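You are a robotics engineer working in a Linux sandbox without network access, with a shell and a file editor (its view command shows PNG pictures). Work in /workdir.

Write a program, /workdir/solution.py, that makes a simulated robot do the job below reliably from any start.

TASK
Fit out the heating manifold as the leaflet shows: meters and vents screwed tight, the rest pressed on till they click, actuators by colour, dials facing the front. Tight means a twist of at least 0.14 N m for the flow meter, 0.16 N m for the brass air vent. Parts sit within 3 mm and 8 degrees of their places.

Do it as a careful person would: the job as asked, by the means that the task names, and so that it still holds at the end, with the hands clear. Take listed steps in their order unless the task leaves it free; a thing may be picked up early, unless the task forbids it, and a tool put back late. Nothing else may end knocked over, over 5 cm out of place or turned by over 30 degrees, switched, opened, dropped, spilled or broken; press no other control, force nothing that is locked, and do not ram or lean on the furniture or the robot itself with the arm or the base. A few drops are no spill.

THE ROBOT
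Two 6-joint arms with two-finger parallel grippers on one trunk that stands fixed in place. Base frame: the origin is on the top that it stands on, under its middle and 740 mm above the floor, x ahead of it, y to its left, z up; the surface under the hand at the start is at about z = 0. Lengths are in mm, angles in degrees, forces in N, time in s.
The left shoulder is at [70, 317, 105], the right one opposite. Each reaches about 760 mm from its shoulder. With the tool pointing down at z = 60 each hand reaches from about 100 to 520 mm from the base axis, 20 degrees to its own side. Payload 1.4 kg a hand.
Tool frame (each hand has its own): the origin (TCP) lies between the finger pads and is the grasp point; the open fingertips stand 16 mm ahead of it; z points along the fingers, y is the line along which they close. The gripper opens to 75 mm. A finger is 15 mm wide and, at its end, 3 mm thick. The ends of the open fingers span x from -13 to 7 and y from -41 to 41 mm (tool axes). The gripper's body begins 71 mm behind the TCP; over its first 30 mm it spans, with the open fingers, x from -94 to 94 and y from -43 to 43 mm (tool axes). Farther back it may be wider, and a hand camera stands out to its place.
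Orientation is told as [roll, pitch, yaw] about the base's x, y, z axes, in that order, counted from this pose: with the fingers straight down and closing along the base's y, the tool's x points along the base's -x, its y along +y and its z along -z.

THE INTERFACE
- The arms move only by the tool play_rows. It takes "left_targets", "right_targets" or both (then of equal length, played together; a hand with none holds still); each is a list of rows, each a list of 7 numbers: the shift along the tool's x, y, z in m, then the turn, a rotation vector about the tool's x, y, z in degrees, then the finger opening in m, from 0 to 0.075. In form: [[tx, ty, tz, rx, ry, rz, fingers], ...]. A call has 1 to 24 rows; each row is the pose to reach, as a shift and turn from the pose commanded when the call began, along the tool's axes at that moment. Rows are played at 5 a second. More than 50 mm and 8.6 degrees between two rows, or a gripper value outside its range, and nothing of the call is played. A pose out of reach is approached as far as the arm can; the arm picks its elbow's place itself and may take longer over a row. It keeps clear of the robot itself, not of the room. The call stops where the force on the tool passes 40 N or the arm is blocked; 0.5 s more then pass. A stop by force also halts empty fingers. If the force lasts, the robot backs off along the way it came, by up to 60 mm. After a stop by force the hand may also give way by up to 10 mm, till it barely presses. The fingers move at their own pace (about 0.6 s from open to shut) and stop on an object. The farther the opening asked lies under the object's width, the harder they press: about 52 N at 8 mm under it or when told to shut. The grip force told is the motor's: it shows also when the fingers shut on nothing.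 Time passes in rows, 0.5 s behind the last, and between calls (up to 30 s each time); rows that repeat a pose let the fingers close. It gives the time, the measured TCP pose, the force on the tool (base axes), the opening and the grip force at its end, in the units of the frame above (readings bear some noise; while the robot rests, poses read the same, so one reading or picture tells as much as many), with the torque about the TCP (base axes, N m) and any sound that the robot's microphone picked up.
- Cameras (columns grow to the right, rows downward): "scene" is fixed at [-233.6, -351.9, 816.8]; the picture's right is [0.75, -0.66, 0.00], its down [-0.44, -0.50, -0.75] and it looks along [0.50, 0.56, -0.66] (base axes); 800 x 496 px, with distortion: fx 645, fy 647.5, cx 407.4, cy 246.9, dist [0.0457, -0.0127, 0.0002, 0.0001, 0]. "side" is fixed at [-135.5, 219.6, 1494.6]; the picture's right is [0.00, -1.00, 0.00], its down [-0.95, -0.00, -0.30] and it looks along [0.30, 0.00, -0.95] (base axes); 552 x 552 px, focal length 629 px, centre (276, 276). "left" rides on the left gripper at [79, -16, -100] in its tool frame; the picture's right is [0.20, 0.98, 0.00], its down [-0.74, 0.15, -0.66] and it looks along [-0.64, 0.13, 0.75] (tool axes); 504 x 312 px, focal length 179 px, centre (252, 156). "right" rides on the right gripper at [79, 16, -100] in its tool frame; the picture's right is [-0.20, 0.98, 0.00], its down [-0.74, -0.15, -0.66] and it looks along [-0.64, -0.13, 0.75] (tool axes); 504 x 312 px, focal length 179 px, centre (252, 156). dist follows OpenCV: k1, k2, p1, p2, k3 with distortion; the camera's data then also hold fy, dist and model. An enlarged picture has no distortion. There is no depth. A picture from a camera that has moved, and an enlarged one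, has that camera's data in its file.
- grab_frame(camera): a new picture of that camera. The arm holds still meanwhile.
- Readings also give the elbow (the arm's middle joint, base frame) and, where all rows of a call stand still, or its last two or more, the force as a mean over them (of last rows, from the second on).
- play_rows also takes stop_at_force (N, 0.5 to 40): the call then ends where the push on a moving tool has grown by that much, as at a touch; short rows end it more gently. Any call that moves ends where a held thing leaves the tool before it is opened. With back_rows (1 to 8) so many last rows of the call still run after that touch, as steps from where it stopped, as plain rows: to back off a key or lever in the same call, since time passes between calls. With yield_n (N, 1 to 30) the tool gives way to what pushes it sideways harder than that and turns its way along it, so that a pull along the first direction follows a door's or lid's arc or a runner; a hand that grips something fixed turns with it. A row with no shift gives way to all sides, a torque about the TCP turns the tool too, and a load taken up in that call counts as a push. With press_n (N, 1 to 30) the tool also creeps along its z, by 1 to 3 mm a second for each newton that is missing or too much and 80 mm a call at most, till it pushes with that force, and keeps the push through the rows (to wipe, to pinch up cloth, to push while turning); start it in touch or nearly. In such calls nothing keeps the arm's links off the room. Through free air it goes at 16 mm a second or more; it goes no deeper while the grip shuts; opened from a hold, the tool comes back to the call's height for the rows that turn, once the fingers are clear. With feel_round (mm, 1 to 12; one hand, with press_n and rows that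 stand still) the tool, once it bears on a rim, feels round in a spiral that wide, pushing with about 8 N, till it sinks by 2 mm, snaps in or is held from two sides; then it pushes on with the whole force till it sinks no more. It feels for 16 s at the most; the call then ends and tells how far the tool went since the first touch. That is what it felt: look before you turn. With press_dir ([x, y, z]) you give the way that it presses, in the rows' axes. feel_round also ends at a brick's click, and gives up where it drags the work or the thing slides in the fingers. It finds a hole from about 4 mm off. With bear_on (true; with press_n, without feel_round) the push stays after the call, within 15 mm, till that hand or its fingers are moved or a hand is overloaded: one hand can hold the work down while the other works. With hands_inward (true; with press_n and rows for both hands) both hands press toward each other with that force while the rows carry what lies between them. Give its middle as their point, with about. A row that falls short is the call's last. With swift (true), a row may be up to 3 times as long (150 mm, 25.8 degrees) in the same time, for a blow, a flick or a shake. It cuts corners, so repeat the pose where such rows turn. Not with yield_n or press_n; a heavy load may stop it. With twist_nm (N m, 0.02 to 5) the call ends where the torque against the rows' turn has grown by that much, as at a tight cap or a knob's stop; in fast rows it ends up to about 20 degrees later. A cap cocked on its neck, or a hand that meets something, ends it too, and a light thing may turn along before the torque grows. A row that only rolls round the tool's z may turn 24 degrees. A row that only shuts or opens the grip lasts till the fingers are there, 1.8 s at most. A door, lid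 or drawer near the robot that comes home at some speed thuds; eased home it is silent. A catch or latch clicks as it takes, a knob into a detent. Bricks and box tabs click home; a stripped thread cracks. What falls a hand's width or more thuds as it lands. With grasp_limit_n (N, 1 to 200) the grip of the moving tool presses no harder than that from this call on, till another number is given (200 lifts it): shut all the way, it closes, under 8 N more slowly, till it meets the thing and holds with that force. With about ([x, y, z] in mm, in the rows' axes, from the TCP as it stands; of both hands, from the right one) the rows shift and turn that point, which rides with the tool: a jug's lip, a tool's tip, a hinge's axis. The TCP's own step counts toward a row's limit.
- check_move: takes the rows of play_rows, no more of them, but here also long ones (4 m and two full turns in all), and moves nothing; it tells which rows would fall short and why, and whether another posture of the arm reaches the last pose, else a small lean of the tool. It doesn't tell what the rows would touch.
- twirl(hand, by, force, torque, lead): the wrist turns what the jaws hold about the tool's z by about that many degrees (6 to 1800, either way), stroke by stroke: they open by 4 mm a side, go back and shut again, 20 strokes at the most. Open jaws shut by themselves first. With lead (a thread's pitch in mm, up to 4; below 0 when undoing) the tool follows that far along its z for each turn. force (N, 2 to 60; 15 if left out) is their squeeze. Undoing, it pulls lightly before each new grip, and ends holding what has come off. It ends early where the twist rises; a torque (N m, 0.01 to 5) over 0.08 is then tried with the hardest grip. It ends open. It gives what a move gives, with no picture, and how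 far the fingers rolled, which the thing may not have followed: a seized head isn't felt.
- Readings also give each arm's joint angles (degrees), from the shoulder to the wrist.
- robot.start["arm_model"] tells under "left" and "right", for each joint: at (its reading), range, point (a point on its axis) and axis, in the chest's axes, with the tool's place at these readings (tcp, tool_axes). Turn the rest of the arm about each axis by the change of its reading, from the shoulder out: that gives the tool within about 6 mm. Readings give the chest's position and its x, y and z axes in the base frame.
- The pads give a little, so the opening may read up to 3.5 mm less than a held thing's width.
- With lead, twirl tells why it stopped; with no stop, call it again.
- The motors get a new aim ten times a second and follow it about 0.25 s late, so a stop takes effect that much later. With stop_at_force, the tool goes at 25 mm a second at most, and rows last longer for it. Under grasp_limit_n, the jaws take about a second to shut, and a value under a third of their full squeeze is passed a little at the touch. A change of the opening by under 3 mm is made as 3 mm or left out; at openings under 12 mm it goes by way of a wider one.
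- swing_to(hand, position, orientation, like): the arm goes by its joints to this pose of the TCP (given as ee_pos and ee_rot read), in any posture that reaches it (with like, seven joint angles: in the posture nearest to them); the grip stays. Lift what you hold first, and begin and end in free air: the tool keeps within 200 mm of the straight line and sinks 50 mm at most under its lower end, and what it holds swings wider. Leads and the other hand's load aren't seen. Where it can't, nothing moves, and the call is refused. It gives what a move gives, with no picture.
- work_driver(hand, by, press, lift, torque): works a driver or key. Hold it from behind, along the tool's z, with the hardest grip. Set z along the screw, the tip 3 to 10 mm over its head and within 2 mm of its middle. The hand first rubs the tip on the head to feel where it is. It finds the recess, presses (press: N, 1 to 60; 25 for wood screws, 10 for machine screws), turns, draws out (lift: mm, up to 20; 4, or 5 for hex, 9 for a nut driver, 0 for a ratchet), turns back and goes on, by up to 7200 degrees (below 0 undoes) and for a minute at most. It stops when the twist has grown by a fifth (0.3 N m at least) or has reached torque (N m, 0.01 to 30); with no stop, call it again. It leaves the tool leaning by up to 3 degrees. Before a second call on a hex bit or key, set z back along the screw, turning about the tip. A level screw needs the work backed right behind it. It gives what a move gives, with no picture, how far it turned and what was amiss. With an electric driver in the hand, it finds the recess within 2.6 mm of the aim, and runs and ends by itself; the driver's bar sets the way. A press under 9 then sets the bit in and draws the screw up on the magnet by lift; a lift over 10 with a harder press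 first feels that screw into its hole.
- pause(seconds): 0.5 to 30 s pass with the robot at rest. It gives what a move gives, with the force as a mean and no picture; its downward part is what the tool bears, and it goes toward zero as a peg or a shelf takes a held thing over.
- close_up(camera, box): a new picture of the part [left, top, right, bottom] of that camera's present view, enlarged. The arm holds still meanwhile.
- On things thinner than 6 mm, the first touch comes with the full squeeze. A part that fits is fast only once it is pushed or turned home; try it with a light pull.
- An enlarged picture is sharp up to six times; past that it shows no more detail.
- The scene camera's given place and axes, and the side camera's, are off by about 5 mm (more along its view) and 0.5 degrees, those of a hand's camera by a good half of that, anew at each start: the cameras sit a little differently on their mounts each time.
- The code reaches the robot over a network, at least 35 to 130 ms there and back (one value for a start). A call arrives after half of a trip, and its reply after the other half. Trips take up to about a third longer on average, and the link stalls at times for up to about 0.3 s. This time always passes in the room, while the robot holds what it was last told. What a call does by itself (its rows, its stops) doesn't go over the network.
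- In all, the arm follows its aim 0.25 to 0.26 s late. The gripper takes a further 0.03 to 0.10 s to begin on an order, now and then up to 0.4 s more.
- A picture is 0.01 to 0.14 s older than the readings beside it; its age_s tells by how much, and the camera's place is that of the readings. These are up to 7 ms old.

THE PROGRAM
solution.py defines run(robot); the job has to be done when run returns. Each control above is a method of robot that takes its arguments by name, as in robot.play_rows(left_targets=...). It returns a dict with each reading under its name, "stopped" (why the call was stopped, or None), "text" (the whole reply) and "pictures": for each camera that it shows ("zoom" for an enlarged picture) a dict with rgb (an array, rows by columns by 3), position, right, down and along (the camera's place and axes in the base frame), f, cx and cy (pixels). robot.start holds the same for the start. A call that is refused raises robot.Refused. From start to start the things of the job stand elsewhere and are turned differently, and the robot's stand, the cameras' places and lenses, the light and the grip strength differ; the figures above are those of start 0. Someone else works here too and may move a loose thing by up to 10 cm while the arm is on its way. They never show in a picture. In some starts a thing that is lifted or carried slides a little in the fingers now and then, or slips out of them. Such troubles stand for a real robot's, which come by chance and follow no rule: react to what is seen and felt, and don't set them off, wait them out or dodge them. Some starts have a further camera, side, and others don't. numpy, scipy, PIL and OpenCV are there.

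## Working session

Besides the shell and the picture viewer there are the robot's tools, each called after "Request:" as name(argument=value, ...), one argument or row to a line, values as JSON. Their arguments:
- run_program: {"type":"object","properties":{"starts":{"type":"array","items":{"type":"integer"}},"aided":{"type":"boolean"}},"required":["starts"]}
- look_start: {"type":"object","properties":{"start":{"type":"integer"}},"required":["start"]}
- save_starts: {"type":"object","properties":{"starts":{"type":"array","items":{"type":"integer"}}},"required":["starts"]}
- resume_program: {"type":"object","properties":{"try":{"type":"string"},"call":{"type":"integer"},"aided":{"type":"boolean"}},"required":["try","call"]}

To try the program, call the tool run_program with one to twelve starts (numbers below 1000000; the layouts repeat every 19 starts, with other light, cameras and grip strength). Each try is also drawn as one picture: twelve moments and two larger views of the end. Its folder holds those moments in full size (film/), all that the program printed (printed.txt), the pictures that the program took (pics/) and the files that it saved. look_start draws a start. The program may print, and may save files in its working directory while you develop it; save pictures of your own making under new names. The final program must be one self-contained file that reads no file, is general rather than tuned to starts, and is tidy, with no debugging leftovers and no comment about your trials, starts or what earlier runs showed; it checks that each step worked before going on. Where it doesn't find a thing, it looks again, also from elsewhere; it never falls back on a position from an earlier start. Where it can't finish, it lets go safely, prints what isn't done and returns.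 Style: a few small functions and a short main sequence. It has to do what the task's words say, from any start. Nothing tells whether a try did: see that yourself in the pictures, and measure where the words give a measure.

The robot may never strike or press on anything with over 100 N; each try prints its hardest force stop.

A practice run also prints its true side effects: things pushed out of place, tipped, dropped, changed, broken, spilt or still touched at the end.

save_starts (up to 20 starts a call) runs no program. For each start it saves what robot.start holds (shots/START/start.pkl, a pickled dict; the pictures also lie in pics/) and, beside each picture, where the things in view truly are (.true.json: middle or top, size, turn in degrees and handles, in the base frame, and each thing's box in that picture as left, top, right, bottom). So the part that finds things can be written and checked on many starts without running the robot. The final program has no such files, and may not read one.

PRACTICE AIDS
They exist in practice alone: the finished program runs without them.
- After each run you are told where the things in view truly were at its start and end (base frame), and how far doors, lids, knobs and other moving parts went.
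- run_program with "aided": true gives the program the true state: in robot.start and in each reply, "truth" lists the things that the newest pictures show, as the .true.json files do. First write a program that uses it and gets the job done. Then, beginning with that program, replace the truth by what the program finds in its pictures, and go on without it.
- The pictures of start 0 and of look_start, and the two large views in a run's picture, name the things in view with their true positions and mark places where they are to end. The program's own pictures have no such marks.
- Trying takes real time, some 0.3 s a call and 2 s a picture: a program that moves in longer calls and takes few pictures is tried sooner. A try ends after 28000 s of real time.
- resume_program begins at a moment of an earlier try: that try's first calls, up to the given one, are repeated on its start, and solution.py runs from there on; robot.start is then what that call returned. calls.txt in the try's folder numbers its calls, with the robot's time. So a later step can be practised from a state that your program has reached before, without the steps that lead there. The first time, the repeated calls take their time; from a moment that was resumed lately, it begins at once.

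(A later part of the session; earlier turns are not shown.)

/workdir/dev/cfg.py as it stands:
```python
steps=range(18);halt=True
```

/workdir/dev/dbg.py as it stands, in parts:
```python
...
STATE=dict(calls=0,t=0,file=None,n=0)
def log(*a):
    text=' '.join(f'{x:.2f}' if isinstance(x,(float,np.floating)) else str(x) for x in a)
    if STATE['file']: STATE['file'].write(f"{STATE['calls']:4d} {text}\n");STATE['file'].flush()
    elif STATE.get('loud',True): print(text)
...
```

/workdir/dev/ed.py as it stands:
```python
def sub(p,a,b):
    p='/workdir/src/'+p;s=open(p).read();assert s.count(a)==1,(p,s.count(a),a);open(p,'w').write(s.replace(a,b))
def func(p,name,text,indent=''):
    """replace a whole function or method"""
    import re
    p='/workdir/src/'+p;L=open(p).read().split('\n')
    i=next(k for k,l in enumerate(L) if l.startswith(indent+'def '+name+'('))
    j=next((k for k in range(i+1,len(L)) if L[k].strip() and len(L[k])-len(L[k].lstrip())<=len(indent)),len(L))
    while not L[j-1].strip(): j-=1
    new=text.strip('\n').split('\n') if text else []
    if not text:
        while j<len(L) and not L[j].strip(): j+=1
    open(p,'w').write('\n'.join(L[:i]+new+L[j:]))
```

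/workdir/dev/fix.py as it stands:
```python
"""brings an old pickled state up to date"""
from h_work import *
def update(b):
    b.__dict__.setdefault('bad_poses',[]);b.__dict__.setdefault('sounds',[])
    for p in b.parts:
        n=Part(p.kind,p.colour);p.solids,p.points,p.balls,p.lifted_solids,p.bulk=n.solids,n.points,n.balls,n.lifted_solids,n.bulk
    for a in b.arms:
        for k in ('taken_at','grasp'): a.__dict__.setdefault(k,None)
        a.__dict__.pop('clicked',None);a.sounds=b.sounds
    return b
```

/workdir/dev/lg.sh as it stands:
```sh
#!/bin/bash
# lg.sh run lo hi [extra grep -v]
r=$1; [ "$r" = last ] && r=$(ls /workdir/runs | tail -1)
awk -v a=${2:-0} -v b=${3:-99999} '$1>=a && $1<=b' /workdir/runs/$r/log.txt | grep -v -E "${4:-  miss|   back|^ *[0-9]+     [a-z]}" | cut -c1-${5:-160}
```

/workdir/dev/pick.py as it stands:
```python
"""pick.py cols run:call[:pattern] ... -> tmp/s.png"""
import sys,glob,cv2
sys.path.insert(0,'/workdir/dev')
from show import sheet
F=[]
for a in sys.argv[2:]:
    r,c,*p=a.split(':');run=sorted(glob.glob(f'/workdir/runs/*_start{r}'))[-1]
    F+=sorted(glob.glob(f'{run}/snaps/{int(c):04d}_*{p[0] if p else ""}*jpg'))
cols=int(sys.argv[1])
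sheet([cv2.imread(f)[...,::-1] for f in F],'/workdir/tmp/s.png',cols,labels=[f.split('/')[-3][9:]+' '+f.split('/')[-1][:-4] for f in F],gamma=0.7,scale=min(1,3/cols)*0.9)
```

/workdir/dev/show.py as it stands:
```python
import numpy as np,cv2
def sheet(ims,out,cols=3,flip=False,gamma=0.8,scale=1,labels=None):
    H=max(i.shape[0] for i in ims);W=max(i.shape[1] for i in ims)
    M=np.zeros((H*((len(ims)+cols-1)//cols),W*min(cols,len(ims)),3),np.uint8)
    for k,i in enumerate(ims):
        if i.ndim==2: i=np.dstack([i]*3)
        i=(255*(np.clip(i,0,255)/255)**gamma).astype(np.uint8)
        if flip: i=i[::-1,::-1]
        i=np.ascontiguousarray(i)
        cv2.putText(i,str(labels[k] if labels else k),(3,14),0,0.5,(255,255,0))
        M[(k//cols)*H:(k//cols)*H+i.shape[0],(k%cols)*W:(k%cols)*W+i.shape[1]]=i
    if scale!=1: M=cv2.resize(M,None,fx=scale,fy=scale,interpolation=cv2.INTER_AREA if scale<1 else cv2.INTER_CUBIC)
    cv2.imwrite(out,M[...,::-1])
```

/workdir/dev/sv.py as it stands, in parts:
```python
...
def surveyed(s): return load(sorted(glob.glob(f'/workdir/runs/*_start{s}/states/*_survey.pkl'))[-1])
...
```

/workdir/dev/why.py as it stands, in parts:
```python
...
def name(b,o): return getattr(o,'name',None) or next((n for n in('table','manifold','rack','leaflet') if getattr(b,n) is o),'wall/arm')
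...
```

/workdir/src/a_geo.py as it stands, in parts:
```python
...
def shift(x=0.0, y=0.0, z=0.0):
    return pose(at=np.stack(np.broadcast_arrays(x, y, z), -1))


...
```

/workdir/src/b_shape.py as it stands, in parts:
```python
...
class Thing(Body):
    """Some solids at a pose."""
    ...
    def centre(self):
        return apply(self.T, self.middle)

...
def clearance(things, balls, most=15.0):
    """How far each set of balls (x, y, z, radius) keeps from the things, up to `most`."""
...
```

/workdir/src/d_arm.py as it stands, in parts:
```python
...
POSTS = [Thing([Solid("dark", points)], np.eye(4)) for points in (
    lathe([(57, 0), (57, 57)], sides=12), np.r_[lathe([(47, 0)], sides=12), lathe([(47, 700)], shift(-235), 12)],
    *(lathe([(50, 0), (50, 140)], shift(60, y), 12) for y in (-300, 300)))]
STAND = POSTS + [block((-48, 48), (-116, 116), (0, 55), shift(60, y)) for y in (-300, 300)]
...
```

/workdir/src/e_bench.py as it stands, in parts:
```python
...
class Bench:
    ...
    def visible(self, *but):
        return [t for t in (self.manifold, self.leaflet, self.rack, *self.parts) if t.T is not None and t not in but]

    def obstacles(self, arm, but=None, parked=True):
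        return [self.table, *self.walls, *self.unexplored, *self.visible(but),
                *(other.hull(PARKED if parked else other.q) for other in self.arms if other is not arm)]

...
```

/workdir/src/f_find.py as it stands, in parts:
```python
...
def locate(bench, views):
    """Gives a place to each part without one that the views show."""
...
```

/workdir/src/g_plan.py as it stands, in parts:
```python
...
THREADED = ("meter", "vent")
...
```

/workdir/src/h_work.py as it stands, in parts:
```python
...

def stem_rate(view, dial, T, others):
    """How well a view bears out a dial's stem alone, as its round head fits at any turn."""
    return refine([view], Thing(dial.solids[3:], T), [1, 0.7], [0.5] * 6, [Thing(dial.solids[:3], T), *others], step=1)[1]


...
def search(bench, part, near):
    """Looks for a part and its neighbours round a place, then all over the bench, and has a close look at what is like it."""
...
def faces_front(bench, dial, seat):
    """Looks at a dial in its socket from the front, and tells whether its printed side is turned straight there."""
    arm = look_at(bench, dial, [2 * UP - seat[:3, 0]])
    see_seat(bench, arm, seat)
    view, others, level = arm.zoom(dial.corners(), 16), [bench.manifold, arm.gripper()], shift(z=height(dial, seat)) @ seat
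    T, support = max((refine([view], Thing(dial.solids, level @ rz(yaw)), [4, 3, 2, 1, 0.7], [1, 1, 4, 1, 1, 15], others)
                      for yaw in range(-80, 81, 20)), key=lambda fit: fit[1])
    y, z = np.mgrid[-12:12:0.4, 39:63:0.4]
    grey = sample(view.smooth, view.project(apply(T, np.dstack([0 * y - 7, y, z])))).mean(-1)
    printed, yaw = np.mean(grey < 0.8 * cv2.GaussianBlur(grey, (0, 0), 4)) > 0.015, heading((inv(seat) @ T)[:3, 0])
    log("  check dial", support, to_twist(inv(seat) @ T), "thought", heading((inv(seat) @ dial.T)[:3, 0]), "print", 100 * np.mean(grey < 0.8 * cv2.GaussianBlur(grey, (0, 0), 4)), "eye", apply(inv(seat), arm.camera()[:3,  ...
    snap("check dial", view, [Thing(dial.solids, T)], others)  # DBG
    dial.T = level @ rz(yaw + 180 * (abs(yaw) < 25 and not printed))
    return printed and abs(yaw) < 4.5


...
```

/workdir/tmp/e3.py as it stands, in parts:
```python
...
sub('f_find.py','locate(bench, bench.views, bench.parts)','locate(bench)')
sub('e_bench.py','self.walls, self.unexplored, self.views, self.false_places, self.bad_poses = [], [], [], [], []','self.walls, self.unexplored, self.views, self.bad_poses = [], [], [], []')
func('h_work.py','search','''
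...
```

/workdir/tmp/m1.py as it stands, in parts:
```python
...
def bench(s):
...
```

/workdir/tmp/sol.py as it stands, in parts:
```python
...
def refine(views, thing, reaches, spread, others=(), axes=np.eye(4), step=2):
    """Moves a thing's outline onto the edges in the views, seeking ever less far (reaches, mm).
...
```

View /workdir/tmp/s.png

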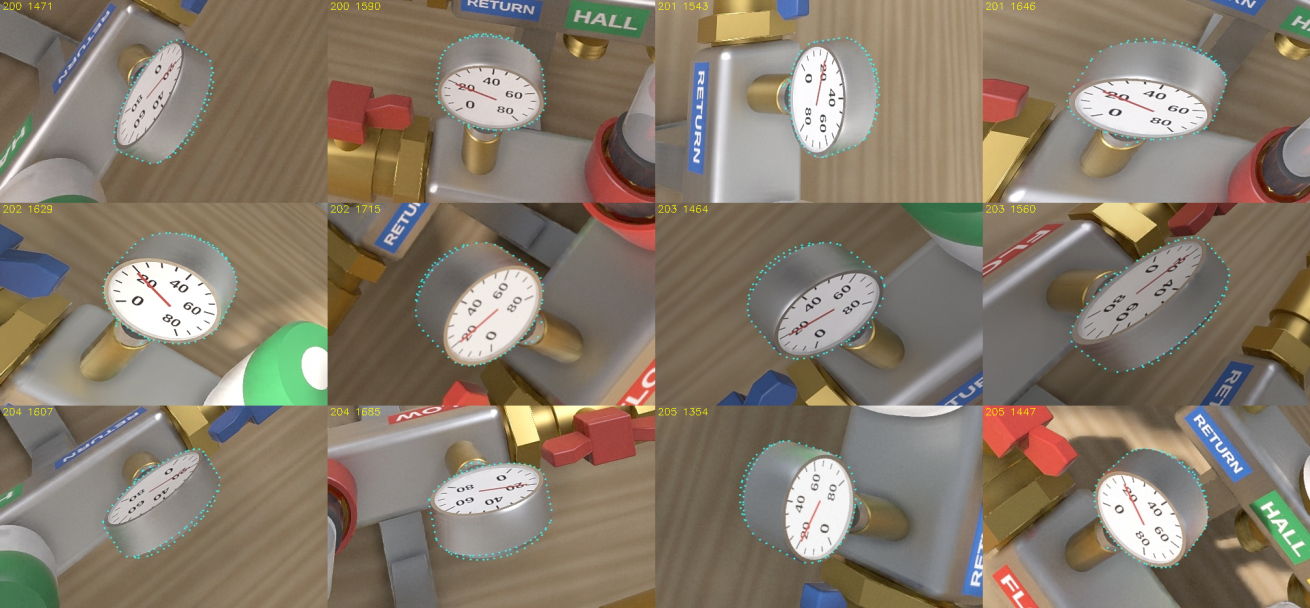

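```bash
cd /workdir; dev/lg.sh 064_start200 945 1000 | grep -v colours | head -24; echo; dev/lg.sh 064_start202 100 135 | grep -E "found|leaf|rack" | head -40;  dev/lg.sh 064_start202 680 980 | grep -v -E "colours|route" | head -50
```

```text
 945   seat 0.93 [-0.1 -0.8  1.5]
 950    at [-0.2 -0.9  0.9  0.  -0.1  0.2]
 951   grip 40.60 for 42 59.80
 952    push 10 [ 0.3 -0.5 -1.1] [-0.9, 0.8, 12.2]
 953   ! play_rows heard: snap
 953    push 17 [-0.3  0.2 -3.2] [1.9, -0.2, 21.1]
 956 == yellow actuator
 956  pick yellow actuator [457.1 698.8  20.9] 7.30 left 12
 960   inspect yellow actuator 0.24 0.62 [ 0.3 -4.4  4.9] [-0.1 -0.2  1.3]
 965    at [-11.    1.5 -10.3  -1.2  -0.5   0.8]
 965 !! SETBACK the fingers are held up
 966   lost at [457. 694.  26.]
 981   found purple actuator [473. 539.  22.] 887.81
 981   found yellow actuator [459. 696.  21.] 610.50
 981   found orange actuator [360. 649.  27.] 559.43
 981   maybe yellow actuator [459. 696.  21.] 610.50
 985   inspect yellow actuator 0.48 0.80 [-0.3 -0.2  7.1] [ 0.  -0.  -1.4]
 985  pick yellow actuator [458.4 696.1  28.1] 7.28 left 13
 990   inspect yellow actuator 0.40 0.73 [-0.6 -2.6 -1.4] [-0.  -0.3 -0.6]
 999    at [ 1.8 -1.7 -0.9  0.6  0.   0.2]
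1000   grip 40.60 for 42 60.00

 111 leaflet 0.29 [ 205. -420.    0.    0.    0.   -4.]
 111 rack 2.22 0.65 [  34.7 -337.5   -0.1    0.     0.    -1. ]
 111   found blue handle [316. 188.   9.] 718.62
 111   found yellow actuator [529. 263.  21.] 717.97
 111   found collar [ 134. -260.   11.] 626.09
 111   found collar [395. 212.  11.] 583.45
 111   found orange actuator [410.  40.  26.] 580.66
 111   found green actuator [334. -28.  26.] 522.14
 111   found red handle [100. 102.   9.] 409.24
 111   found collar [616.  -5.  11.] 406.49
 111   found purple actuator [436. -93.  21.] 365.52
 111   found dial [ 154. -574.    8.] 228.52
 111   found dial [ 528. -339.    7.] 127.21
 683    at [-0.8  0.3 -2.  -0.7 -0.4 -0.2]
 684   grip 3.70 for 5 53.90
 687   held 0.17 [ 0.8 -0.9 -6.6  0.3 -1.4  0.1] of 0.16 0.17 0.20 -4.00
 687  deliver 6.85 [159.2 -50.4   0. ]
 687    carry -2.92 23.43 [47. 45. 43. 42. 40. 44. 45. 49. 50.]
 691   held 0.17 [ 1.6 -0.3 -7.7  0.3 -2.3  0.1] of 0.15 0.17 0.19 -8.00
 696   down [ 1.7 -0.7  0.6  0.  -0.2 -0.2]
 698  pick collar [160.3 -48.9  11. ] 8.38 right 0
 702   inspect collar 0.31 0.81 [ 6.  -0.5 -1.1] [ 0.1 -0.1  1.5]
 709    at [ 0.2  0.3  0.   0.1  0.2 -0.3]
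 710   grip 31.80 for 33 53.60
 713   held 0.76 [-0.3 -0.2 -0.7  0.6 -3.  -0.3] of 0.73 0.74 0.76 -4.00
 713  deliver 6.84 [159.2 -50.4   0. ]
 713    carry 2.00 34.33 [46. 46. 46. 47. 48. 50. 51. 51. 51.]
 716   held 0.75 [ 0.2  0.1 -0.3  0.1  0.1 -0. ] of 0.75 0.75 0.75 0.00
 721   down [-0.3  0.4 -0.5 -0.2 -0.3 -0.1]
 723  pick collar [158.7 -50.6  11. ] 8.38 right 0
 727   inspect collar 0.25 0.81 [ 0.4  1.  -0.9] [ 0.  -0.1  1.7]
 734    at [-1.1 -0.1 -1.8  0.  -0.2 -0.1]
 735   grip 31.80 for 33 53.90
 738   held 0.71 [ 2.1 -0.2  1.9  0.6 -2.4 -0.2] of 0.69 0.68 0.71 -4.00
 738  deliver 9.26 [ 284.  -299.    83.2]
 738    carry -3.01 19.25 [ 44.  40.  46.  52.  67.  94. 135. 191. 192.]
 744   seat 0.82 [-1.  -0.5  0.8]
 746   held 0.69 [ 0.3 -0.1 -0.6 -0.   0.2 -0.1] of 0.69 0.69 0.69 0.00
 753   lowered [ 1.3 -0.  64.3] tilt 2.46 [1.0, -1.0, 1.5]
 760   lowered [-0.6 -0.2 25.9] tilt 0.53 [0.9, 0.0, 1.1]
 761    push 0 [-0.9 -0.3 19.5] [0.5, 0.1, 0.3]
 762    push 0 [-0.2 -0.3 13.2] [1.1, -0.1, -0.3]
 763    push 0 [-0.9  0.2  6.7] [1.9, -0.7, -0.2]
 764    push 0 [-0.2  0.3  1.5] [1.4, -0.4, -0.4]
 765    push 0 [-0.1 -0.   1.1] [0.9, 0.1, 5.6]
 766    push 4 [-0.2 -0.7 -0. ] [0.0, -0.2, 8.6]
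 767    push 7 [-0.3 -0.5 -0.4] [0.6, -0.5, 12.6]
 768   rests [-0.2  0.9  1. ]
 769    push 10 [-0.3 -0.3 -0.7] [0.2, 0.2, 13.5]
 770   ! play_rows heard: snap
 770    push 17 [-1.  -1.3 -2.1] [0.3, 0.3, 20.7]
 773 == collar
 773 !! SETBACK the collar has not been seen
 773   lost at None
 871   found blue handle [316. 188.   9.] 696.33
 871   found yellow actuator [529. 265.  21.] 635.75
 871   found purple actuator [435. -92.  21.] 551.68
 871   found orange actuator [408.  40.  28.] 393.27
 871   found red handle [100. 103.   8.] 367.42
 871   found green actuator [332. -28.  26.] 363.50
 871   found dial [ 528. -339.    7.] 176.69
 871   found dial [ 154. -572.    8.] 83.37
 871 !! SETBACK the collar has not been seen
```

```bash
cd /workdir; dev/lg.sh 064_start204 725 770 | grep -v -E "colours|route" | head -20; echo; dev/lg.sh 064_start204 1100 1160 | grep -v -E "route" | head -30; echo;  dev/lg.sh 064_start204 1222 1270 | grep -v -E "route" | head -20; echo;  dev/lg.sh 064_start204 1410 1460 | grep -v -E "route" | head -20; grep -B3 -A3 "stem rate 0.08" runs/064*/log.txt | cut -c1-170
```

```text
 729   dragged [ 44.5  93.1 -12.9] for [52.5 90.9  0. ] z -12.47 top [-1.4, -0.2, -0.1]
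 733   inspect collar -0.40 -0.94 [ 4.6 -3.6  0.2] [ 0.   0.  -1.1]
 735   inspect collar -0.22 0.41 [-34.1 -46.2   1.5] [-0.1 -0.  15.6]
 737   inspect collar -0.06 0.63 [-34.  -44.    4.8] [-129.5   61.3   58.9]
 737 !! SETBACK the collar is not where it was
 737   lost at [370. 154.  16.]
 765   found blue handle [216. 284.   9.] 690.88
 765   found green actuator [278. 160.  25.] 603.04
 765   found orange actuator [425. 105.  20.] 571.40
 765   found yellow actuator [435. 304.  21.] 428.81
 765   found collar [338.  99.  10.] 396.26
 765   found red handle [510.  39.   9.] 391.15
 765   maybe collar [338.  99.  10.] 396.26
 768   inspect collar 0.47 0.51 [-1.4 -1.   0.9] [-0.   0.   0.5]
 768  pick collar [336.8  98.3  10.7] 6.28 left 36

1105   lowered [-0.4 -0.6  4. ] tilt 0.20 [0.5, -0.7, -0.3]
1106    push 0 [-0.2 -0.1  3.1] [2.1, 0.8, 5.0]
1107    push 4 [-0.1 -0.5  2.5] [2.4, 0.6, 8.6]
1108    push 7 [-0.4  0.1  2. ] [1.1, 0.7, 12.8]
1109   rests [-0.3 -0.2  3.1]
1110    push 10 [-0.5  0.1  1.4] [0.5, -0.5, 13.7]
1111   ! play_rows heard: snap
1111    push 17 [-0.7 -0.1 -0.2] [0.7, 0.7, 20.9]
1114 == purple actuator
1114  pick purple actuator [581.5  41.1  25.1] 10.25 right 6
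1119   inspect purple actuator -0.40 -0.89 [-0.2 -0.7 -0. ] [-0. -0. -0.]
1121   inspect purple actuator -0.46 -0.93 [-28.8  31.8   3.2] [-0.  -0.  30.7]
1121 !! SETBACK the purple actuator is not where it was
1121   lost at [582.  41.  25.]
1147   found purple actuator [641. -27.  28.] 663.43
1147   found orange actuator [425. 105.  20.] 608.97
1147   found red handle [510.  38.   8.] 535.34
1147   maybe purple actuator [641. -27.  28.] 663.43
1150   inspect purple actuator 0.38 0.80 [-0.3 -0.2  3.2] [ 0.1 -0.2 -0.6]
1150   colours purple* 1097 orange -683
1150  pick purple actuator [640.6 -26.8  30.8] 10.25 right 6
1155   inspect purple actuator 0.58 0.34 [-3.1  0.9 -2.3] [-0.  -0.1  1.3]
1155   colours purple* 416 orange -448

1222   held 0.88 [-0.6  0.1  1.  -0.1  0.5 -0.1] of 0.88 0.88 0.88 0.00
1225   down [-0.6 -1.  -1.4 -0.   0.5 -0.1]
1227  pick orange actuator [109.5 -31.4  26. ] 9.76 right 5
1234   inspect orange actuator 0.10 -0.10 [ 2.2 -3.  -0.8] [0.  0.  1.8]
1236   inspect orange actuator 0.04 -0.11 [ 2.3 -3.  -0.7] [ 0.  -0.  38.7]
1236 !! SETBACK the orange actuator is not where it was
1236   lost at [109. -31.  26.]
1262   found orange actuator [109. -32.  25.] 359.00
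1262   found dial [ 138. -109.    6.] 246.39
1262   found dial [ 203. -196.    7.] 171.17
1262   maybe orange actuator [109. -32.  25.] 358.13
1265   inspect orange actuator 0.58 0.81 [-2.4  0.5  0.3] [ 0.1 -0.   0.5]
1265   colours orange* 887
1265  pick orange actuator [106.9 -31.1  25.7] 9.74 right 5
1270   inspect orange actuator 0.58 0.57 [ 1.1 -1.5 -0.7] [-0.1 -0.1 -0.2]
1270   colours orange* 649

1411   down [-0.9  1.3 -0.2 -0.1  0.3 -0.4]
1413  pick red handle [ 161.8 -681.     9. ] 9.60 right 8
1418   inspect red handle 0.14 0.90 [-5.9  1.1  0. ] [-0.   0.   1.5]
1418   colours red* 620
1425    at [ 4.3 -1.8 -4.5  0.9 -0.2  0.4]
1426   grip 19.20 for 60 51.10
1426 !! SETBACK the fingers missed the red handle
1428   lost at [ 156. -680.    9.]
1444   found red handle [ 146. -692.    9.] 527.00
1444   maybe red handle [ 146. -692.    9.] 527.00
1448   inspect red handle 0.18 0.88 [-0.8 -1.3 -1.3] [-0.   0.   0.7]
1448   colours red* 646
1448  pick red handle [ 145.3 -693.1    7.7] 7.59 right 15
1452   inspect red handle 0.27 0.84 [1.5 0.9 0.6] [ 0.  -0.  -0.4]
1452   colours red* 652
1457    at [ 1.4 -0.1 -0.2  0.2  0.1 -0.1]
1458   grip 58.50 for 60 50.70
runs/064_start205/log.txt-1366  deliver 8.13 [ 150.4 -572.4    7.3]
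runs/064_start205/log.txt-1366    carry -2.71 24.43 [40. 40. 40. 48. 50. 53. 49. 43. 41.]
runs/064_start205/log.txt-1370   held 0.80 [-0.1 -0.   0.1 -0.2  0.4 -0.3] of 0.80 0.80 0.80 0.00
runs/064_start205/log.txt:1370   stem rate 0.08 0.16 0.00 0.00
runs/064_start205/log.txt-1372    miss [-2.   0.8 -4.4]
runs/064_start205/log.txt-1374    miss [ 0.7 -0.4  1.3]
runs/064_start205/log.txt-1375   down [ 0.  -0.9  0.3  0.2  0.2  0. ]
```

```bash
cd /workdir; dev/lg.sh 064_start202 871 1010 | grep -v -E "colours|route|found [a-bd-z]" | head -20; grep -E "^ (111|871|9[0-9][0-9])     collar" runs/064_start202/log.txt | awk '$NF>30' | head -30; python dev/pick.py 3 200:960 204:1234 204:1418 205:1370 202:687 202:727
```

```text
 871 !! SETBACK the collar has not been seen
 871   lost at None
 897   found collar [  54. -179.   11.] 779.30
 897   maybe collar [  54. -179.   11.] 779.30
 900   inspect collar 0.43 0.75 [-2.6 -0.5 -1.7] [0.  0.  0.1]
 900  pick collar [  51.5 -179.8    9.1] 6.29 right 36
 904   inspect collar 0.36 0.73 [ 1.1 -1.9  0.3] [-0.  -0.1  1.3]
 909    at [ 0.4 -1.1 -1.4 -0.   0.2 -0.4]
 910   grip 4.90 for 5 53.70
 913   held 0.90 [-2.5  0.7 -0.2  1.   0.5  0.1] of 0.90 0.87 0.83 -4.00
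 913  deliver 6.86 [206.9  45.8   0. ]
 913    carry -2.89 24.01 [44. 44. 44. 40. 40. 41. 43. 48. 50.]
 917   held 0.89 [-0.1 -0.1  0.  -0.3  1.4 -0. ] of 0.89 0.89 0.89 0.00
 922   down [-0.9  0.3  1.5  0.2  0.   0.2]
 924  pick collar [206.8  44.8  11. ] 8.39 right 0
 929   inspect collar 0.24 0.66 [-1.2  0.5 -1.1] [-0.  -0.1  0.6]
 934    at [-0.1 -0.4 -0.8  0.4 -0.1  0. ]
 935   grip 31.80 for 33 53.40
 938   held 0.75 [ 1.2 -0.3 -1.1 -0.7 -2.2 -0.1] of 0.70 0.70 0.75 -4.00
 938  deliver 8.23 [ 284.1 -349.    83.2]
 111     collar [606. -10.  15.] 0.85 0.56 478
 111     collar [ 139. -263.   15.] 0.92 0.69 683
 111     collar [383. 208.  15.] 0.92 0.62 636
 111     collar [606. -10.  15.] 0.73 0.61 424
 111     collar [ 139. -263.   15.] 0.73 0.68 515
 111     collar [383. 208.  15.] 0.70 0.54 417
 111     collar [111. 111.  15.] 0.56 0.33 236
 871     collar [111. 108.  15.] 0.53 0.26 166
```

View /workdir/tmp/s.png

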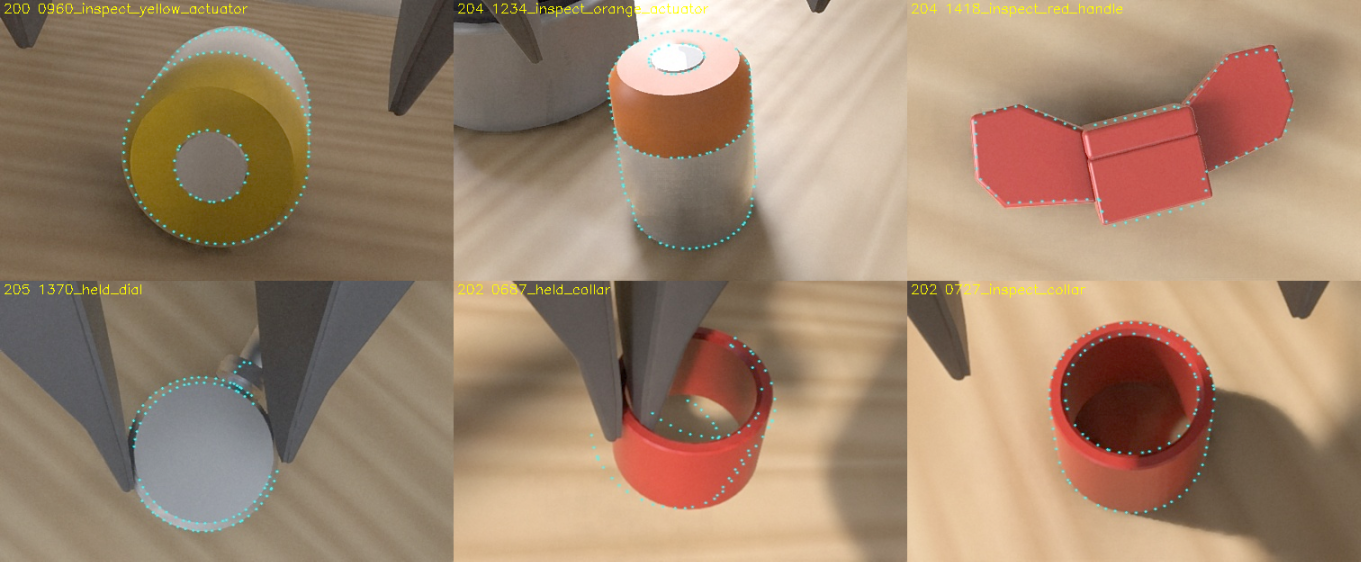

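```bash
cd /workdir; grep -n "POSTS\|STAND" src/*.py | cut -c1-190; python - <<'E'
import glob,re,collections
C=collections.Counter();N=0
for f in sorted(glob.glob('/workdir/runs/0[4-6]*/log.txt')):
    L=open(f).read().split('\n');kind=None
    if sum('== ' in l for l in L)<12: continue
    N+=1;o=[]
    for i,l in enumerate(L):
        m=re.search(r'== (.*)',l)
        if m: kind=m[1].split()[-1]
        if 'SETBACK' in l and 'held thing' in l and 'injected' not in l: C[kind]+=1;o.append(kind[:4]+re.search(r'row (\d+)',l)[1])
    print(f.split('/')[-2][:3]+'_'+f.split('/')[-2][9:],*o,end=' | ')
print(N,C)
E
```

```text
src/d_arm.py:11:POSTS = [Thing([Solid("dark", points)], np.eye(4)) for points in (
src/d_arm.py:14:STAND = POSTS + [block((-48, 48), (-116, 116), (0, 55), shift(60, y)) for y in (-300, 300)]
src/d_arm.py:147:        return np.minimum(from_arm.min(1), clearance(STAND, balls_at(frames[6], hand), 25))
src/f_find.py:29:    return [thing for thing in (bench.manifold, bench.leaflet, *POSTS) if thing.T is not None]
src/f_find.py:140:    found, others = [], bench.visible() + POSTS
src/f_find.py:142:        for mark, place in likely_places(bench, top, part, rest, others + STAND, count):
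src/g_plan.py:99:    room = clearance([*bench.visible(part), *bench.walls, *STAND], np.insert(points, 3, 0, axis=1)[:, None], 110)
src/g_plan.py:170:    things, options, best = [*bench.visible(part), *bench.walls, *STAND], [], (-99, None, None, None)
src/h_work.py:133:        _, free = cast([*bench.visible(part), *POSTS], point, eyes)
043_19 | 043_20 | 043_22 | 043_23 | 044_19 | 044_21 | 044_22 | 044_24 | 045_25 | 045_26 | 045_27 | 045_28 actu11 actu5 dial4 | 045_29 | 045_31 | 052_51 | 052_52 actu8 actu4 | 052_58 actu5 | 052_60 | 052_61 | 052_65 actu21 | 057_53 | 057_54 | 057_55 coll21 actu1 | 057_56 | 057_77 actu24 actu5 | 057_79 | 058_101 | 058_105 actu10 | 058_110 actu5 dial6 dial5 | 058_111 | 058_113 actu7 | 064_200 | 064_201 actu4 | 064_202 | 064_203 | 064_204 | 064_205 | 37 Counter({'actuator': 13, 'dial': 3, 'collar': 1})
```

```bash
cd /workdir; python - <<'E'
import sys,re;sys.path.insert(0,'dev')
from ed import *
sub('e_bench.py','''    def obstacles(self, arm''','''    def placed(self, things):
        """Parts of the robot's stand as they lie among the other things, whose places are tied to the manifold's."""
        offset = shift(*np.mean([arm.error[:2] for arm in self.arms], axis=0))
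        return [Thing(thing.solids, offset @ thing.T) for thing in things]

    def obstacles(self, arm''')
sub('f_find.py','bench.leaflet, *POSTS)','bench.leaflet, *bench.placed(POSTS))')
sub('f_find.py','bench.visible() + POSTS','bench.visible() + bench.placed(POSTS)')
sub('f_find.py','others + STAND','others + bench.placed(STAND)')
sub('g_plan.py','''    room = clearance([*bench.visible(part), *bench.walls, *STAND], np.insert''','''    room = clearance(bench.visible(part) + bench.walls + bench.placed(STAND), np.insert''')
sub('g_plan.py','[*bench.visible(part), *bench.walls, *STAND], [],','bench.visible(part) + bench.walls + bench.placed(STAND), [],')
sub('h_work.py','[*bench.visible(part), *POSTS]','bench.visible(part) + bench.placed(POSTS)')
func('h_work.py','stem_rate','')
s=open('src/h_work.py').read();s=''.join(l for l in s.splitlines(True) if 'stem rate' not in l);open('src/h_work.py','w').write(s)
sub('h_work.py','''    T, support = max((refine([view], Thing(dial.solids, level @ rz(yaw)), [4, 3, 2, 1, 0.7], [1, 1, 4, 1, 1, 15], others)
                      for yaw in range(-80, 81, 20)), key=lambda fit: fit[1])''','''    T, _ = max((refine([view], Thing(dial.solids, level @ rz(yaw)), [4, 3, 2, 1, 0.7], [1, 1, 4, 1, 1, 15], others)
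                for yaw in range(-80, 81, 20)), key=lambda fit: fit[1])''')
sub('h_work.py','log("  check dial", support,','log("  check dial", _,')
E
cat > tmp/p1.py <<'E'
import sys;sys.path[:0]=['/workdir/src','/workdir/dev']
from sv import *
from h_work import *
import fix
dbg.STATE['loud']=False
for s in (202,11,204):
    b=fix.update(surveyed(s));print(s,[a.error[:3].round() for a in b.arms],b.manifold.T[:2,3].round())
    for p in b.parts:
        if p.kind not in THREADED: p.T=None
    locate(b,b.views);print([(p.name[:6],None if p.T is None else p.centre()[:2].round().tolist()) for p in b.parts if p.kind in('collar','dial')])
E
python tmp/p1.py
```

```text
202 [array([  5., -11.,  -7.]), array([  4., -10.,  -3.])] [ 284. -274.]
[('collar', [135.0, -260.0]), ('collar', [55.0, -179.0]), ('collar', [612.0, -8.0]), ('collar', [395.0, 211.0]), ('dial', [154.0, -573.0]), ('dial', [527.0, -338.0])]
11 [array([-9., 11., -8.]), array([-10.,  10.,  -8.])] [ 265. -157.]
[('collar', [218.0, -138.0]), ('collar', [339.0, 217.0]), ('collar', [155.0, -36.0]), ('collar', [429.0, 42.0]), ('dial', [162.0, -481.0]), ('dial', [271.0, -649.0])]
204 [array([ 3.,  4., -5.]), array([ 4.,  4., -4.])] [ 283. -159.]
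[('collar', [329.0, 54.0]), ('collar', [236.0, 402.0]), ('collar', [247.0, -120.0]), ('collar', [17.0, 104.0]), ('dial', [203.0, -196.0]), ('dial', [136.0, -108.0])]
```

```bash
cd /workdir; echo 'steps=range(18);only=[10,11,12,13,16,17];halt=False;drop=1' > dev/cfg.py; rm -rf runs/064*/pics runs/063*/pics
```

```text
(no output)
```

Request:
run_program(
  starts=[0,1,3,4,6,7],
)

```text
start 0: the program ran to its end; ended at 2507 s after 1051 calls; force stops 0; side effects: none; picture: runs/065_start0/film.png
truly, at the start (base frame, mm): flow meter middle [274.0, -5.0, 53.0], turned -79.0 degrees; flow meter middle [287.0, -70.0, 53.0], turned -79.0 degrees; flow meter middle [299.0, -134.0, 53.0], turned -79.0 degrees; flow meter middle [336.0, 7.0, 53.0], turned -79.0 degrees; red locking collar middle [272.0, 581.0, 11.0], turned 39.0 degrees; red locking collar middle [69.0, 483.0, 11.0], turned -146.0 degrees; red locking collar middle [278.0, 741.0, 11.0], turned 90.0 degrees; red locking collar middle [521.0, 413.0, 11.0], turned 2.0 degrees; brass air vent middle [349.0, -57.0, 52.0], turned -79.0 degrees; brass air vent middle [362.0, -122.0, 52.0], turned -79.0 degrees; green actuator middle [354.0, 503.0, 26.0], turned -101.0 degrees; yellow actuator middle [382.0, 718.0, 21.0], turned 117.0 degrees; purple actuator middle [436.0, 539.0, 26.0], turned -75.0 degrees; orange actuator middle [365.0, 592.0, 26.0], turned -108.0 degrees; red valve handle middle [143.0, 505.0, 9.0], turned -176.0 degrees; blue valve handle middle [621.0, 540.0, 9.0], turned 140.0 degrees
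truly, at the end (base frame, mm): flow meter middle [271.0, -5.0, 53.0], turned -76.0 degrees; flow meter middle [287.0, -69.0, 53.0], turned -76.0 degrees; flow meter middle [304.0, -133.0, 53.0], turned -76.0 degrees; flow meter middle [333.0, 11.0, 53.0], turned -76.0 degrees; red locking collar middle [248.0, 612.0, 11.0], turned 41.0 degrees; red locking collar middle [69.0, 483.0, 11.0], turned -146.0 degrees; red locking collar middle [278.0, 741.0, 11.0], turned 90.0 degrees; red locking collar middle [582.0, 561.0, 11.0], turned -1.0 degrees; brass air vent middle [349.0, -53.0, 52.0], turned -76.0 degrees; brass air vent middle [379.0, -78.0, 43.0], turned -23.0 degrees; green actuator middle [375.0, 310.0, 156.0], turned -145.0 degrees; yellow actuator middle [638.0, 762.0, 21.0], turned 42.0 degrees; purple actuator middle [375.0, 210.0, 156.0], turned -136.0 degrees; orange actuator middle [375.0, 160.0, 156.0], turned -44.0 degrees; red valve handle middle [143.0, 505.0, 9.0], turned -176.0 degrees; blue valve handle middle [621.0, 540.0, 9.0], turned 140.0 degrees
steps 6 ['11 FAILED', '17 FAILED'] calls 1051 MB 622 cpu 505 ['266 the yellow is not where it was', '304 the yellow is not where it was', '339 the yellow is not where it was', '375 the yellow is not where it was', '815 the dial is out of reach', '853 the dial is out of reach', '904 the dial is not where it was', '1017 the dial is not where it was']

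start 1: the program ran to its end; ended at 2052 s after 994 calls; force stops 0; side effects: none; picture: runs/065_start1/film.png
truly, at the start (base frame, mm): flow meter middle [313.0, 130.0, 53.0], turned -107.0 degrees; flow meter middle [294.0, 67.0, 53.0], turned -107.0 degrees; flow meter middle [274.0, 4.0, 53.0], turned -107.0 degrees; flow meter middle [374.0, 111.0, 53.0], turned -107.0 degrees; red locking collar middle [296.0, 691.0, 11.0], turned -148.0 degrees; red locking collar middle [125.0, 426.0, 11.0], turned 54.0 degrees; red locking collar middle [226.0, 485.0, 11.0], turned -59.0 degrees; red locking collar middle [186.0, 767.0, 11.0], turned -169.0 degrees; brass air vent middle [355.0, 48.0, 52.0], turned -107.0 degrees; brass air vent middle [336.0, -15.0, 52.0], turned -107.0 degrees; green actuator middle [322.0, 517.0, 26.0], turned -56.0 degrees; yellow actuator middle [384.0, 804.0, 21.0], turned -3.0 degrees; purple actuator middle [445.0, 557.0, 21.0], turned 51.0 degrees; orange actuator middle [448.0, 659.0, 26.0], turned -78.0 degrees; red valve handle middle [536.0, 404.0, 9.0], turned -78.0 degrees; blue valve handle middle [87.0, 620.0, 9.0], turned -126.0 degrees
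truly, at the end (base frame, mm): flow meter middle [313.0, 130.0, 53.0], turned -107.0 degrees; flow meter middle [294.0, 67.0, 53.0], turned -107.0 degrees; flow meter middle [274.0, 4.0, 53.0], turned -107.0 degrees; flow meter middle [374.0, 111.0, 53.0], turned -107.0 degrees; red locking collar middle [296.0, 691.0, 11.0], turned -148.0 degrees; red locking collar middle [125.0, 426.0, 11.0], turned 54.0 degrees; red locking collar middle [432.0, 501.0, 11.0], turned 70.0 degrees; red locking collar middle [186.0, 767.0, 11.0], turned -169.0 degrees; brass air vent middle [355.0, 48.0, 52.0], turned -107.0 degrees; brass air vent middle [336.0, -15.0, 52.0], turned -107.0 degrees; green actuator middle [375.0, 410.0, 156.0], turned 133.0 degrees; yellow actuator middle [375.0, 360.0, 156.0], turned -87.0 degrees; purple actuator middle [375.0, 310.0, 156.0], turned 174.0 degrees; orange actuator middle [375.0, 260.0, 156.0], turned -130.0 degrees; red valve handle middle [534.0, 408.0, 9.0], turned -89.0 degrees; blue valve handle middle [87.0, 620.0, 9.0], turned -126.0 degrees
steps 6 [] calls 994 MB 624 cpu 311 ['600 the part sits badly in the fin', '973 the dial does not face the fro']

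start 3: the program ran to its end; ended at 2212 s after 1067 calls; force stops 0; side effects: none; picture: runs/065_start3/film.png
truly, at the start (base frame, mm): flow meter middle [265.0, -436.0, 53.0], turned -100.0 degrees; flow meter middle [254.0, -501.0, 53.0], turned -100.0 degrees; flow meter middle [243.0, -566.0, 53.0], turned -100.0 degrees; flow meter middle [328.0, -446.0, 53.0], turned -100.0 degrees; red locking collar middle [190.0, 170.0, 11.0], turned -164.0 degrees; red locking collar middle [430.0, 252.0, 11.0], turned -125.0 degrees; red locking collar middle [251.0, 337.0, 11.0], turned 164.0 degrees; red locking collar middle [181.0, -12.0, 11.0], turned 35.0 degrees; brass air vent middle [317.0, -512.0, 52.0], turned -100.0 degrees; brass air vent middle [306.0, -577.0, 52.0], turned -100.0 degrees; green actuator middle [271.0, 113.0, 26.0], turned -61.0 degrees; yellow actuator middle [323.0, 283.0, 21.0], turned -17.0 degrees; purple actuator middle [478.0, 60.0, 26.0], turned -101.0 degrees; orange actuator middle [508.0, 201.0, 26.0], turned -52.0 degrees; red valve handle middle [156.0, 352.0, 9.0], turned 105.0 degrees; blue valve handle middle [545.0, -119.0, 9.0], turned 20.0 degrees
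truly, at the end (base frame, mm): flow meter middle [265.0, -436.0, 53.0], turned -100.0 degrees; flow meter middle [254.0, -501.0, 53.0], turned -100.0 degrees; flow meter middle [243.0, -566.0, 53.0], turned -100.0 degrees; flow meter middle [328.0, -446.0, 53.0], turned -100.0 degrees; red locking collar middle [190.0, 170.0, 11.0], turned -164.0 degrees; red locking collar middle [430.0, 252.0, 11.0], turned -125.0 degrees; red locking collar middle [251.0, 337.0, 11.0], turned 164.0 degrees; red locking collar middle [181.0, -12.0, 11.0], turned 35.0 degrees; brass air vent middle [317.0, -512.0, 52.0], turned -100.0 degrees; brass air vent middle [306.0, -577.0, 52.0], turned -100.0 degrees; green actuator middle [375.0, -90.0, 156.0], turned -172.0 degrees; yellow actuator middle [375.0, -140.0, 156.0], turned -95.0 degrees; purple actuator middle [375.0, -190.0, 156.0], turned -141.0 degrees; orange actuator middle [375.0, -240.0, 156.0], turned -5.0 degrees; red valve handle middle [156.0, 352.0, 9.0], turned 105.0 degrees; blue valve handle middle [552.0, -122.0, 9.0], turned 12.0 degrees
steps 6 [] calls 1067 MB 683 cpu 287 ['126 the green is not where it was', '1027 the dial does not face the fr']

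start 4: the program ran to its end; ended at 2205 s after 1025 calls; force stops 0; side effects: none; picture: runs/065_start4/film.png
truly, at the start (base frame, mm): flow meter middle [271.0, -240.0, 53.0], turned -96.0 degrees; flow meter middle [264.0, -305.0, 53.0], turned -96.0 degrees; flow meter middle [257.0, -371.0, 53.0], turned -96.0 degrees; flow meter middle [334.0, -246.0, 53.0], turned -96.0 degrees; red locking collar middle [103.0, 119.0, 11.0], turned -7.0 degrees; red locking collar middle [446.0, 363.0, 11.0], turned 126.0 degrees; red locking collar middle [676.0, 324.0, 11.0], turned 119.0 degrees; brass air vent middle [328.0, -312.0, 52.0], turned -96.0 degrees; brass air vent middle [321.0, -377.0, 52.0], turned -96.0 degrees; green actuator middle [353.0, 279.0, 26.0], turned -112.0 degrees; yellow actuator middle [374.0, 435.0, 21.0], turned -69.0 degrees; purple actuator middle [464.0, 293.0, 21.0], turned -12.0 degrees; orange actuator middle [338.0, 365.0, 26.0], turned -88.0 degrees; red valve handle middle [484.0, 67.0, 9.0], turned -25.0 degrees; blue valve handle middle [454.0, 230.0, 9.0], turned 3.0 degrees; dial thermometer middle [128.0, -161.0, 7.0], turned 109.0 degrees
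truly, at the end (base frame, mm): flow meter middle [271.0, -240.0, 53.0], turned -96.0 degrees; flow meter middle [264.0, -305.0, 53.0], turned -96.0 degrees; flow meter middle [257.0, -371.0, 53.0], turned -96.0 degrees; flow meter middle [334.0, -246.0, 53.0], turned -96.0 degrees; red locking collar middle [103.0, 119.0, 11.0], turned -7.0 degrees; red locking collar middle [122.0, 372.0, 11.0], turned 120.0 degrees; red locking collar middle [389.0, 340.0, 11.0], turned -9.0 degrees; red locking collar middle [676.0, 324.0, 11.0], turned 119.0 degrees; brass air vent middle [328.0, -312.0, 52.0], turned -96.0 degrees; brass air vent middle [321.0, -377.0, 52.0], turned -96.0 degrees; green actuator middle [375.0, 60.0, 156.0], turned -48.0 degrees; yellow actuator middle [375.0, 10.0, 156.0], turned 96.0 degrees; purple actuator middle [375.0, -40.0, 156.0], turned -139.0 degrees; orange actuator middle [375.0, -90.0, 156.0], turned -48.0 degrees; dial thermometer middle [285.0, 122.0, 122.0], turned -90.0 degrees; parts block middle [327.0, -312.0, 14.0], turned -96.0 degrees
steps 6 [] calls 1025 MB 639 cpu 326 ['242 the yellow is not where it was']

start 6: the program ran to its end; ended at 2007 s after 967 calls; force stops 0; side effects: none; picture: runs/065_start6/film.png
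truly, at the start (base frame, mm): flow meter middle [318.0, -493.0, 53.0], turned -108.0 degrees; flow meter middle [298.0, -556.0, 53.0], turned -108.0 degrees; flow meter middle [277.0, -618.0, 53.0], turned -108.0 degrees; flow meter middle [379.0, -512.0, 53.0], turned -108.0 degrees; red locking collar middle [214.0, -112.0, 11.0], turned 81.0 degrees; red locking collar middle [585.0, 43.0, 11.0], turned -17.0 degrees; red locking collar middle [462.0, 259.0, 11.0], turned -32.0 degrees; red locking collar middle [504.0, 51.0, 11.0], turned 32.0 degrees; brass air vent middle [358.0, -575.0, 52.0], turned -108.0 degrees; brass air vent middle [338.0, -638.0, 52.0], turned -108.0 degrees; green actuator middle [322.0, -54.0, 26.0], turned -64.0 degrees; yellow actuator middle [320.0, 271.0, 21.0], turned 54.0 degrees; purple actuator middle [501.0, -27.0, 26.0], turned -124.0 degrees; orange actuator middle [371.0, 134.0, 26.0], turned -119.0 degrees; red valve handle middle [231.0, -259.0, 9.0], turned 15.0 degrees; blue valve handle middle [423.0, -99.0, 9.0], turned 128.0 degrees
truly, at the end (base frame, mm): flow meter middle [318.0, -493.0, 53.0], turned -108.0 degrees; flow meter middle [298.0, -556.0, 53.0], turned -108.0 degrees; flow meter middle [277.0, -618.0, 53.0], turned -108.0 degrees; flow meter middle [379.0, -512.0, 53.0], turned -108.0 degrees; red locking collar middle [214.0, -112.0, 11.0], turned 81.0 degrees; red locking collar middle [585.0, 43.0, 11.0], turned -17.0 degrees; red locking collar middle [462.0, 259.0, 11.0], turned -32.0 degrees; red locking collar middle [518.0, 72.0, 11.0], turned 29.0 degrees; brass air vent middle [358.0, -575.0, 52.0], turned -108.0 degrees; brass air vent middle [338.0, -638.0, 52.0], turned -108.0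 degrees; green actuator middle [375.0, -190.0, 156.0], turned -19.0 degrees; yellow actuator middle [375.0, -240.0, 156.0], turned -73.0 degrees; purple actuator middle [375.0, -290.0, 156.0], turned -159.0 degrees; orange actuator middle [375.0, -340.0, 156.0], turned -83.0 degrees; red valve handle middle [231.0, -258.0, 9.0], turned 11.0 degrees; blue valve handle middle [423.0, -99.0, 9.0], turned 128.0 degrees
steps 6 [] calls 967 MB 654 cpu 263 ['136 the green is not where it was', '496 a pose is out of reach', '545 a pose is out of reach', '878 the dial does not go on']

start 7: the program ran to its end; ended at 2118 s after 938 calls; force stops 0; side effects: none; picture: runs/065_start7/film.png
truly, at the start (base frame, mm): flow meter middle [336.0, -484.0, 53.0], turned -93.0 degrees; flow meter middle [332.0, -549.0, 53.0], turned -93.0 degrees; flow meter middle [328.0, -615.0, 53.0], turned -93.0 degrees; flow meter middle [399.0, -487.0, 53.0], turned -93.0 degrees; red locking collar middle [380.0, 93.0, 11.0], turned -70.0 degrees; red locking collar middle [138.0, -305.0, 11.0], turned 4.0 degrees; red locking collar middle [604.0, -112.0, 11.0], turned -66.0 degrees; red locking collar middle [119.0, -175.0, 11.0], turned 172.0 degrees; brass air vent middle [396.0, -553.0, 52.0], turned -93.0 degrees; brass air vent middle [392.0, -619.0, 52.0], turned -93.0 degrees; green actuator middle [456.0, -33.0, 26.0], turned -120.0 degrees; yellow actuator middle [313.0, 164.0, 26.0], turned -88.0 degrees; purple actuator middle [458.0, 45.0, 26.0], turned -82.0 degrees; orange actuator middle [385.0, 18.0, 26.0], turned -107.0 degrees; red valve handle middle [245.0, 143.0, 9.0], turned -108.0 degrees; blue valve handle middle [373.0, 284.0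, 9.0], turned -163.0 degrees
truly, at the end (base frame, mm): flow meter middle [336.0, -484.0, 53.0], turned -93.0 degrees; flow meter middle [332.0, -549.0, 53.0], turned -93.0 degrees; flow meter middle [328.0, -615.0, 53.0], turned -93.0 degrees; flow meter middle [399.0, -487.0, 53.0], turned -93.0 degrees; red locking collar middle [380.0, 93.0, 11.0], turned -70.0 degrees; red locking collar middle [138.0, -305.0, 11.0], turned 4.0 degrees; red locking collar middle [604.0, -112.0, 11.0], turned -66.0 degrees; red locking collar middle [119.0, -175.0, 11.0], turned 172.0 degrees; brass air vent middle [396.0, -553.0, 52.0], turned -93.0 degrees; brass air vent middle [392.0, -619.0, 52.0], turned -93.0 degrees; green actuator middle [375.0, -190.0, 156.0], turned 42.0 degrees; yellow actuator middle [375.0, -240.0, 156.0], turned -177.0 degrees; purple actuator middle [375.0, -290.0, 156.0], turned 131.0 degrees; orange actuator middle [375.0, -340.0, 156.0], turned -66.0 degrees; red valve handle middle [245.0, 143.0, 9.0], turned -108.0 degrees; blue valve handle middle [373.0, 284.0, 9.0], turned -163.0 degrees
steps 6 [] calls 938 MB 822 cpu 304 ['904 the dial does not face the fro']
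```

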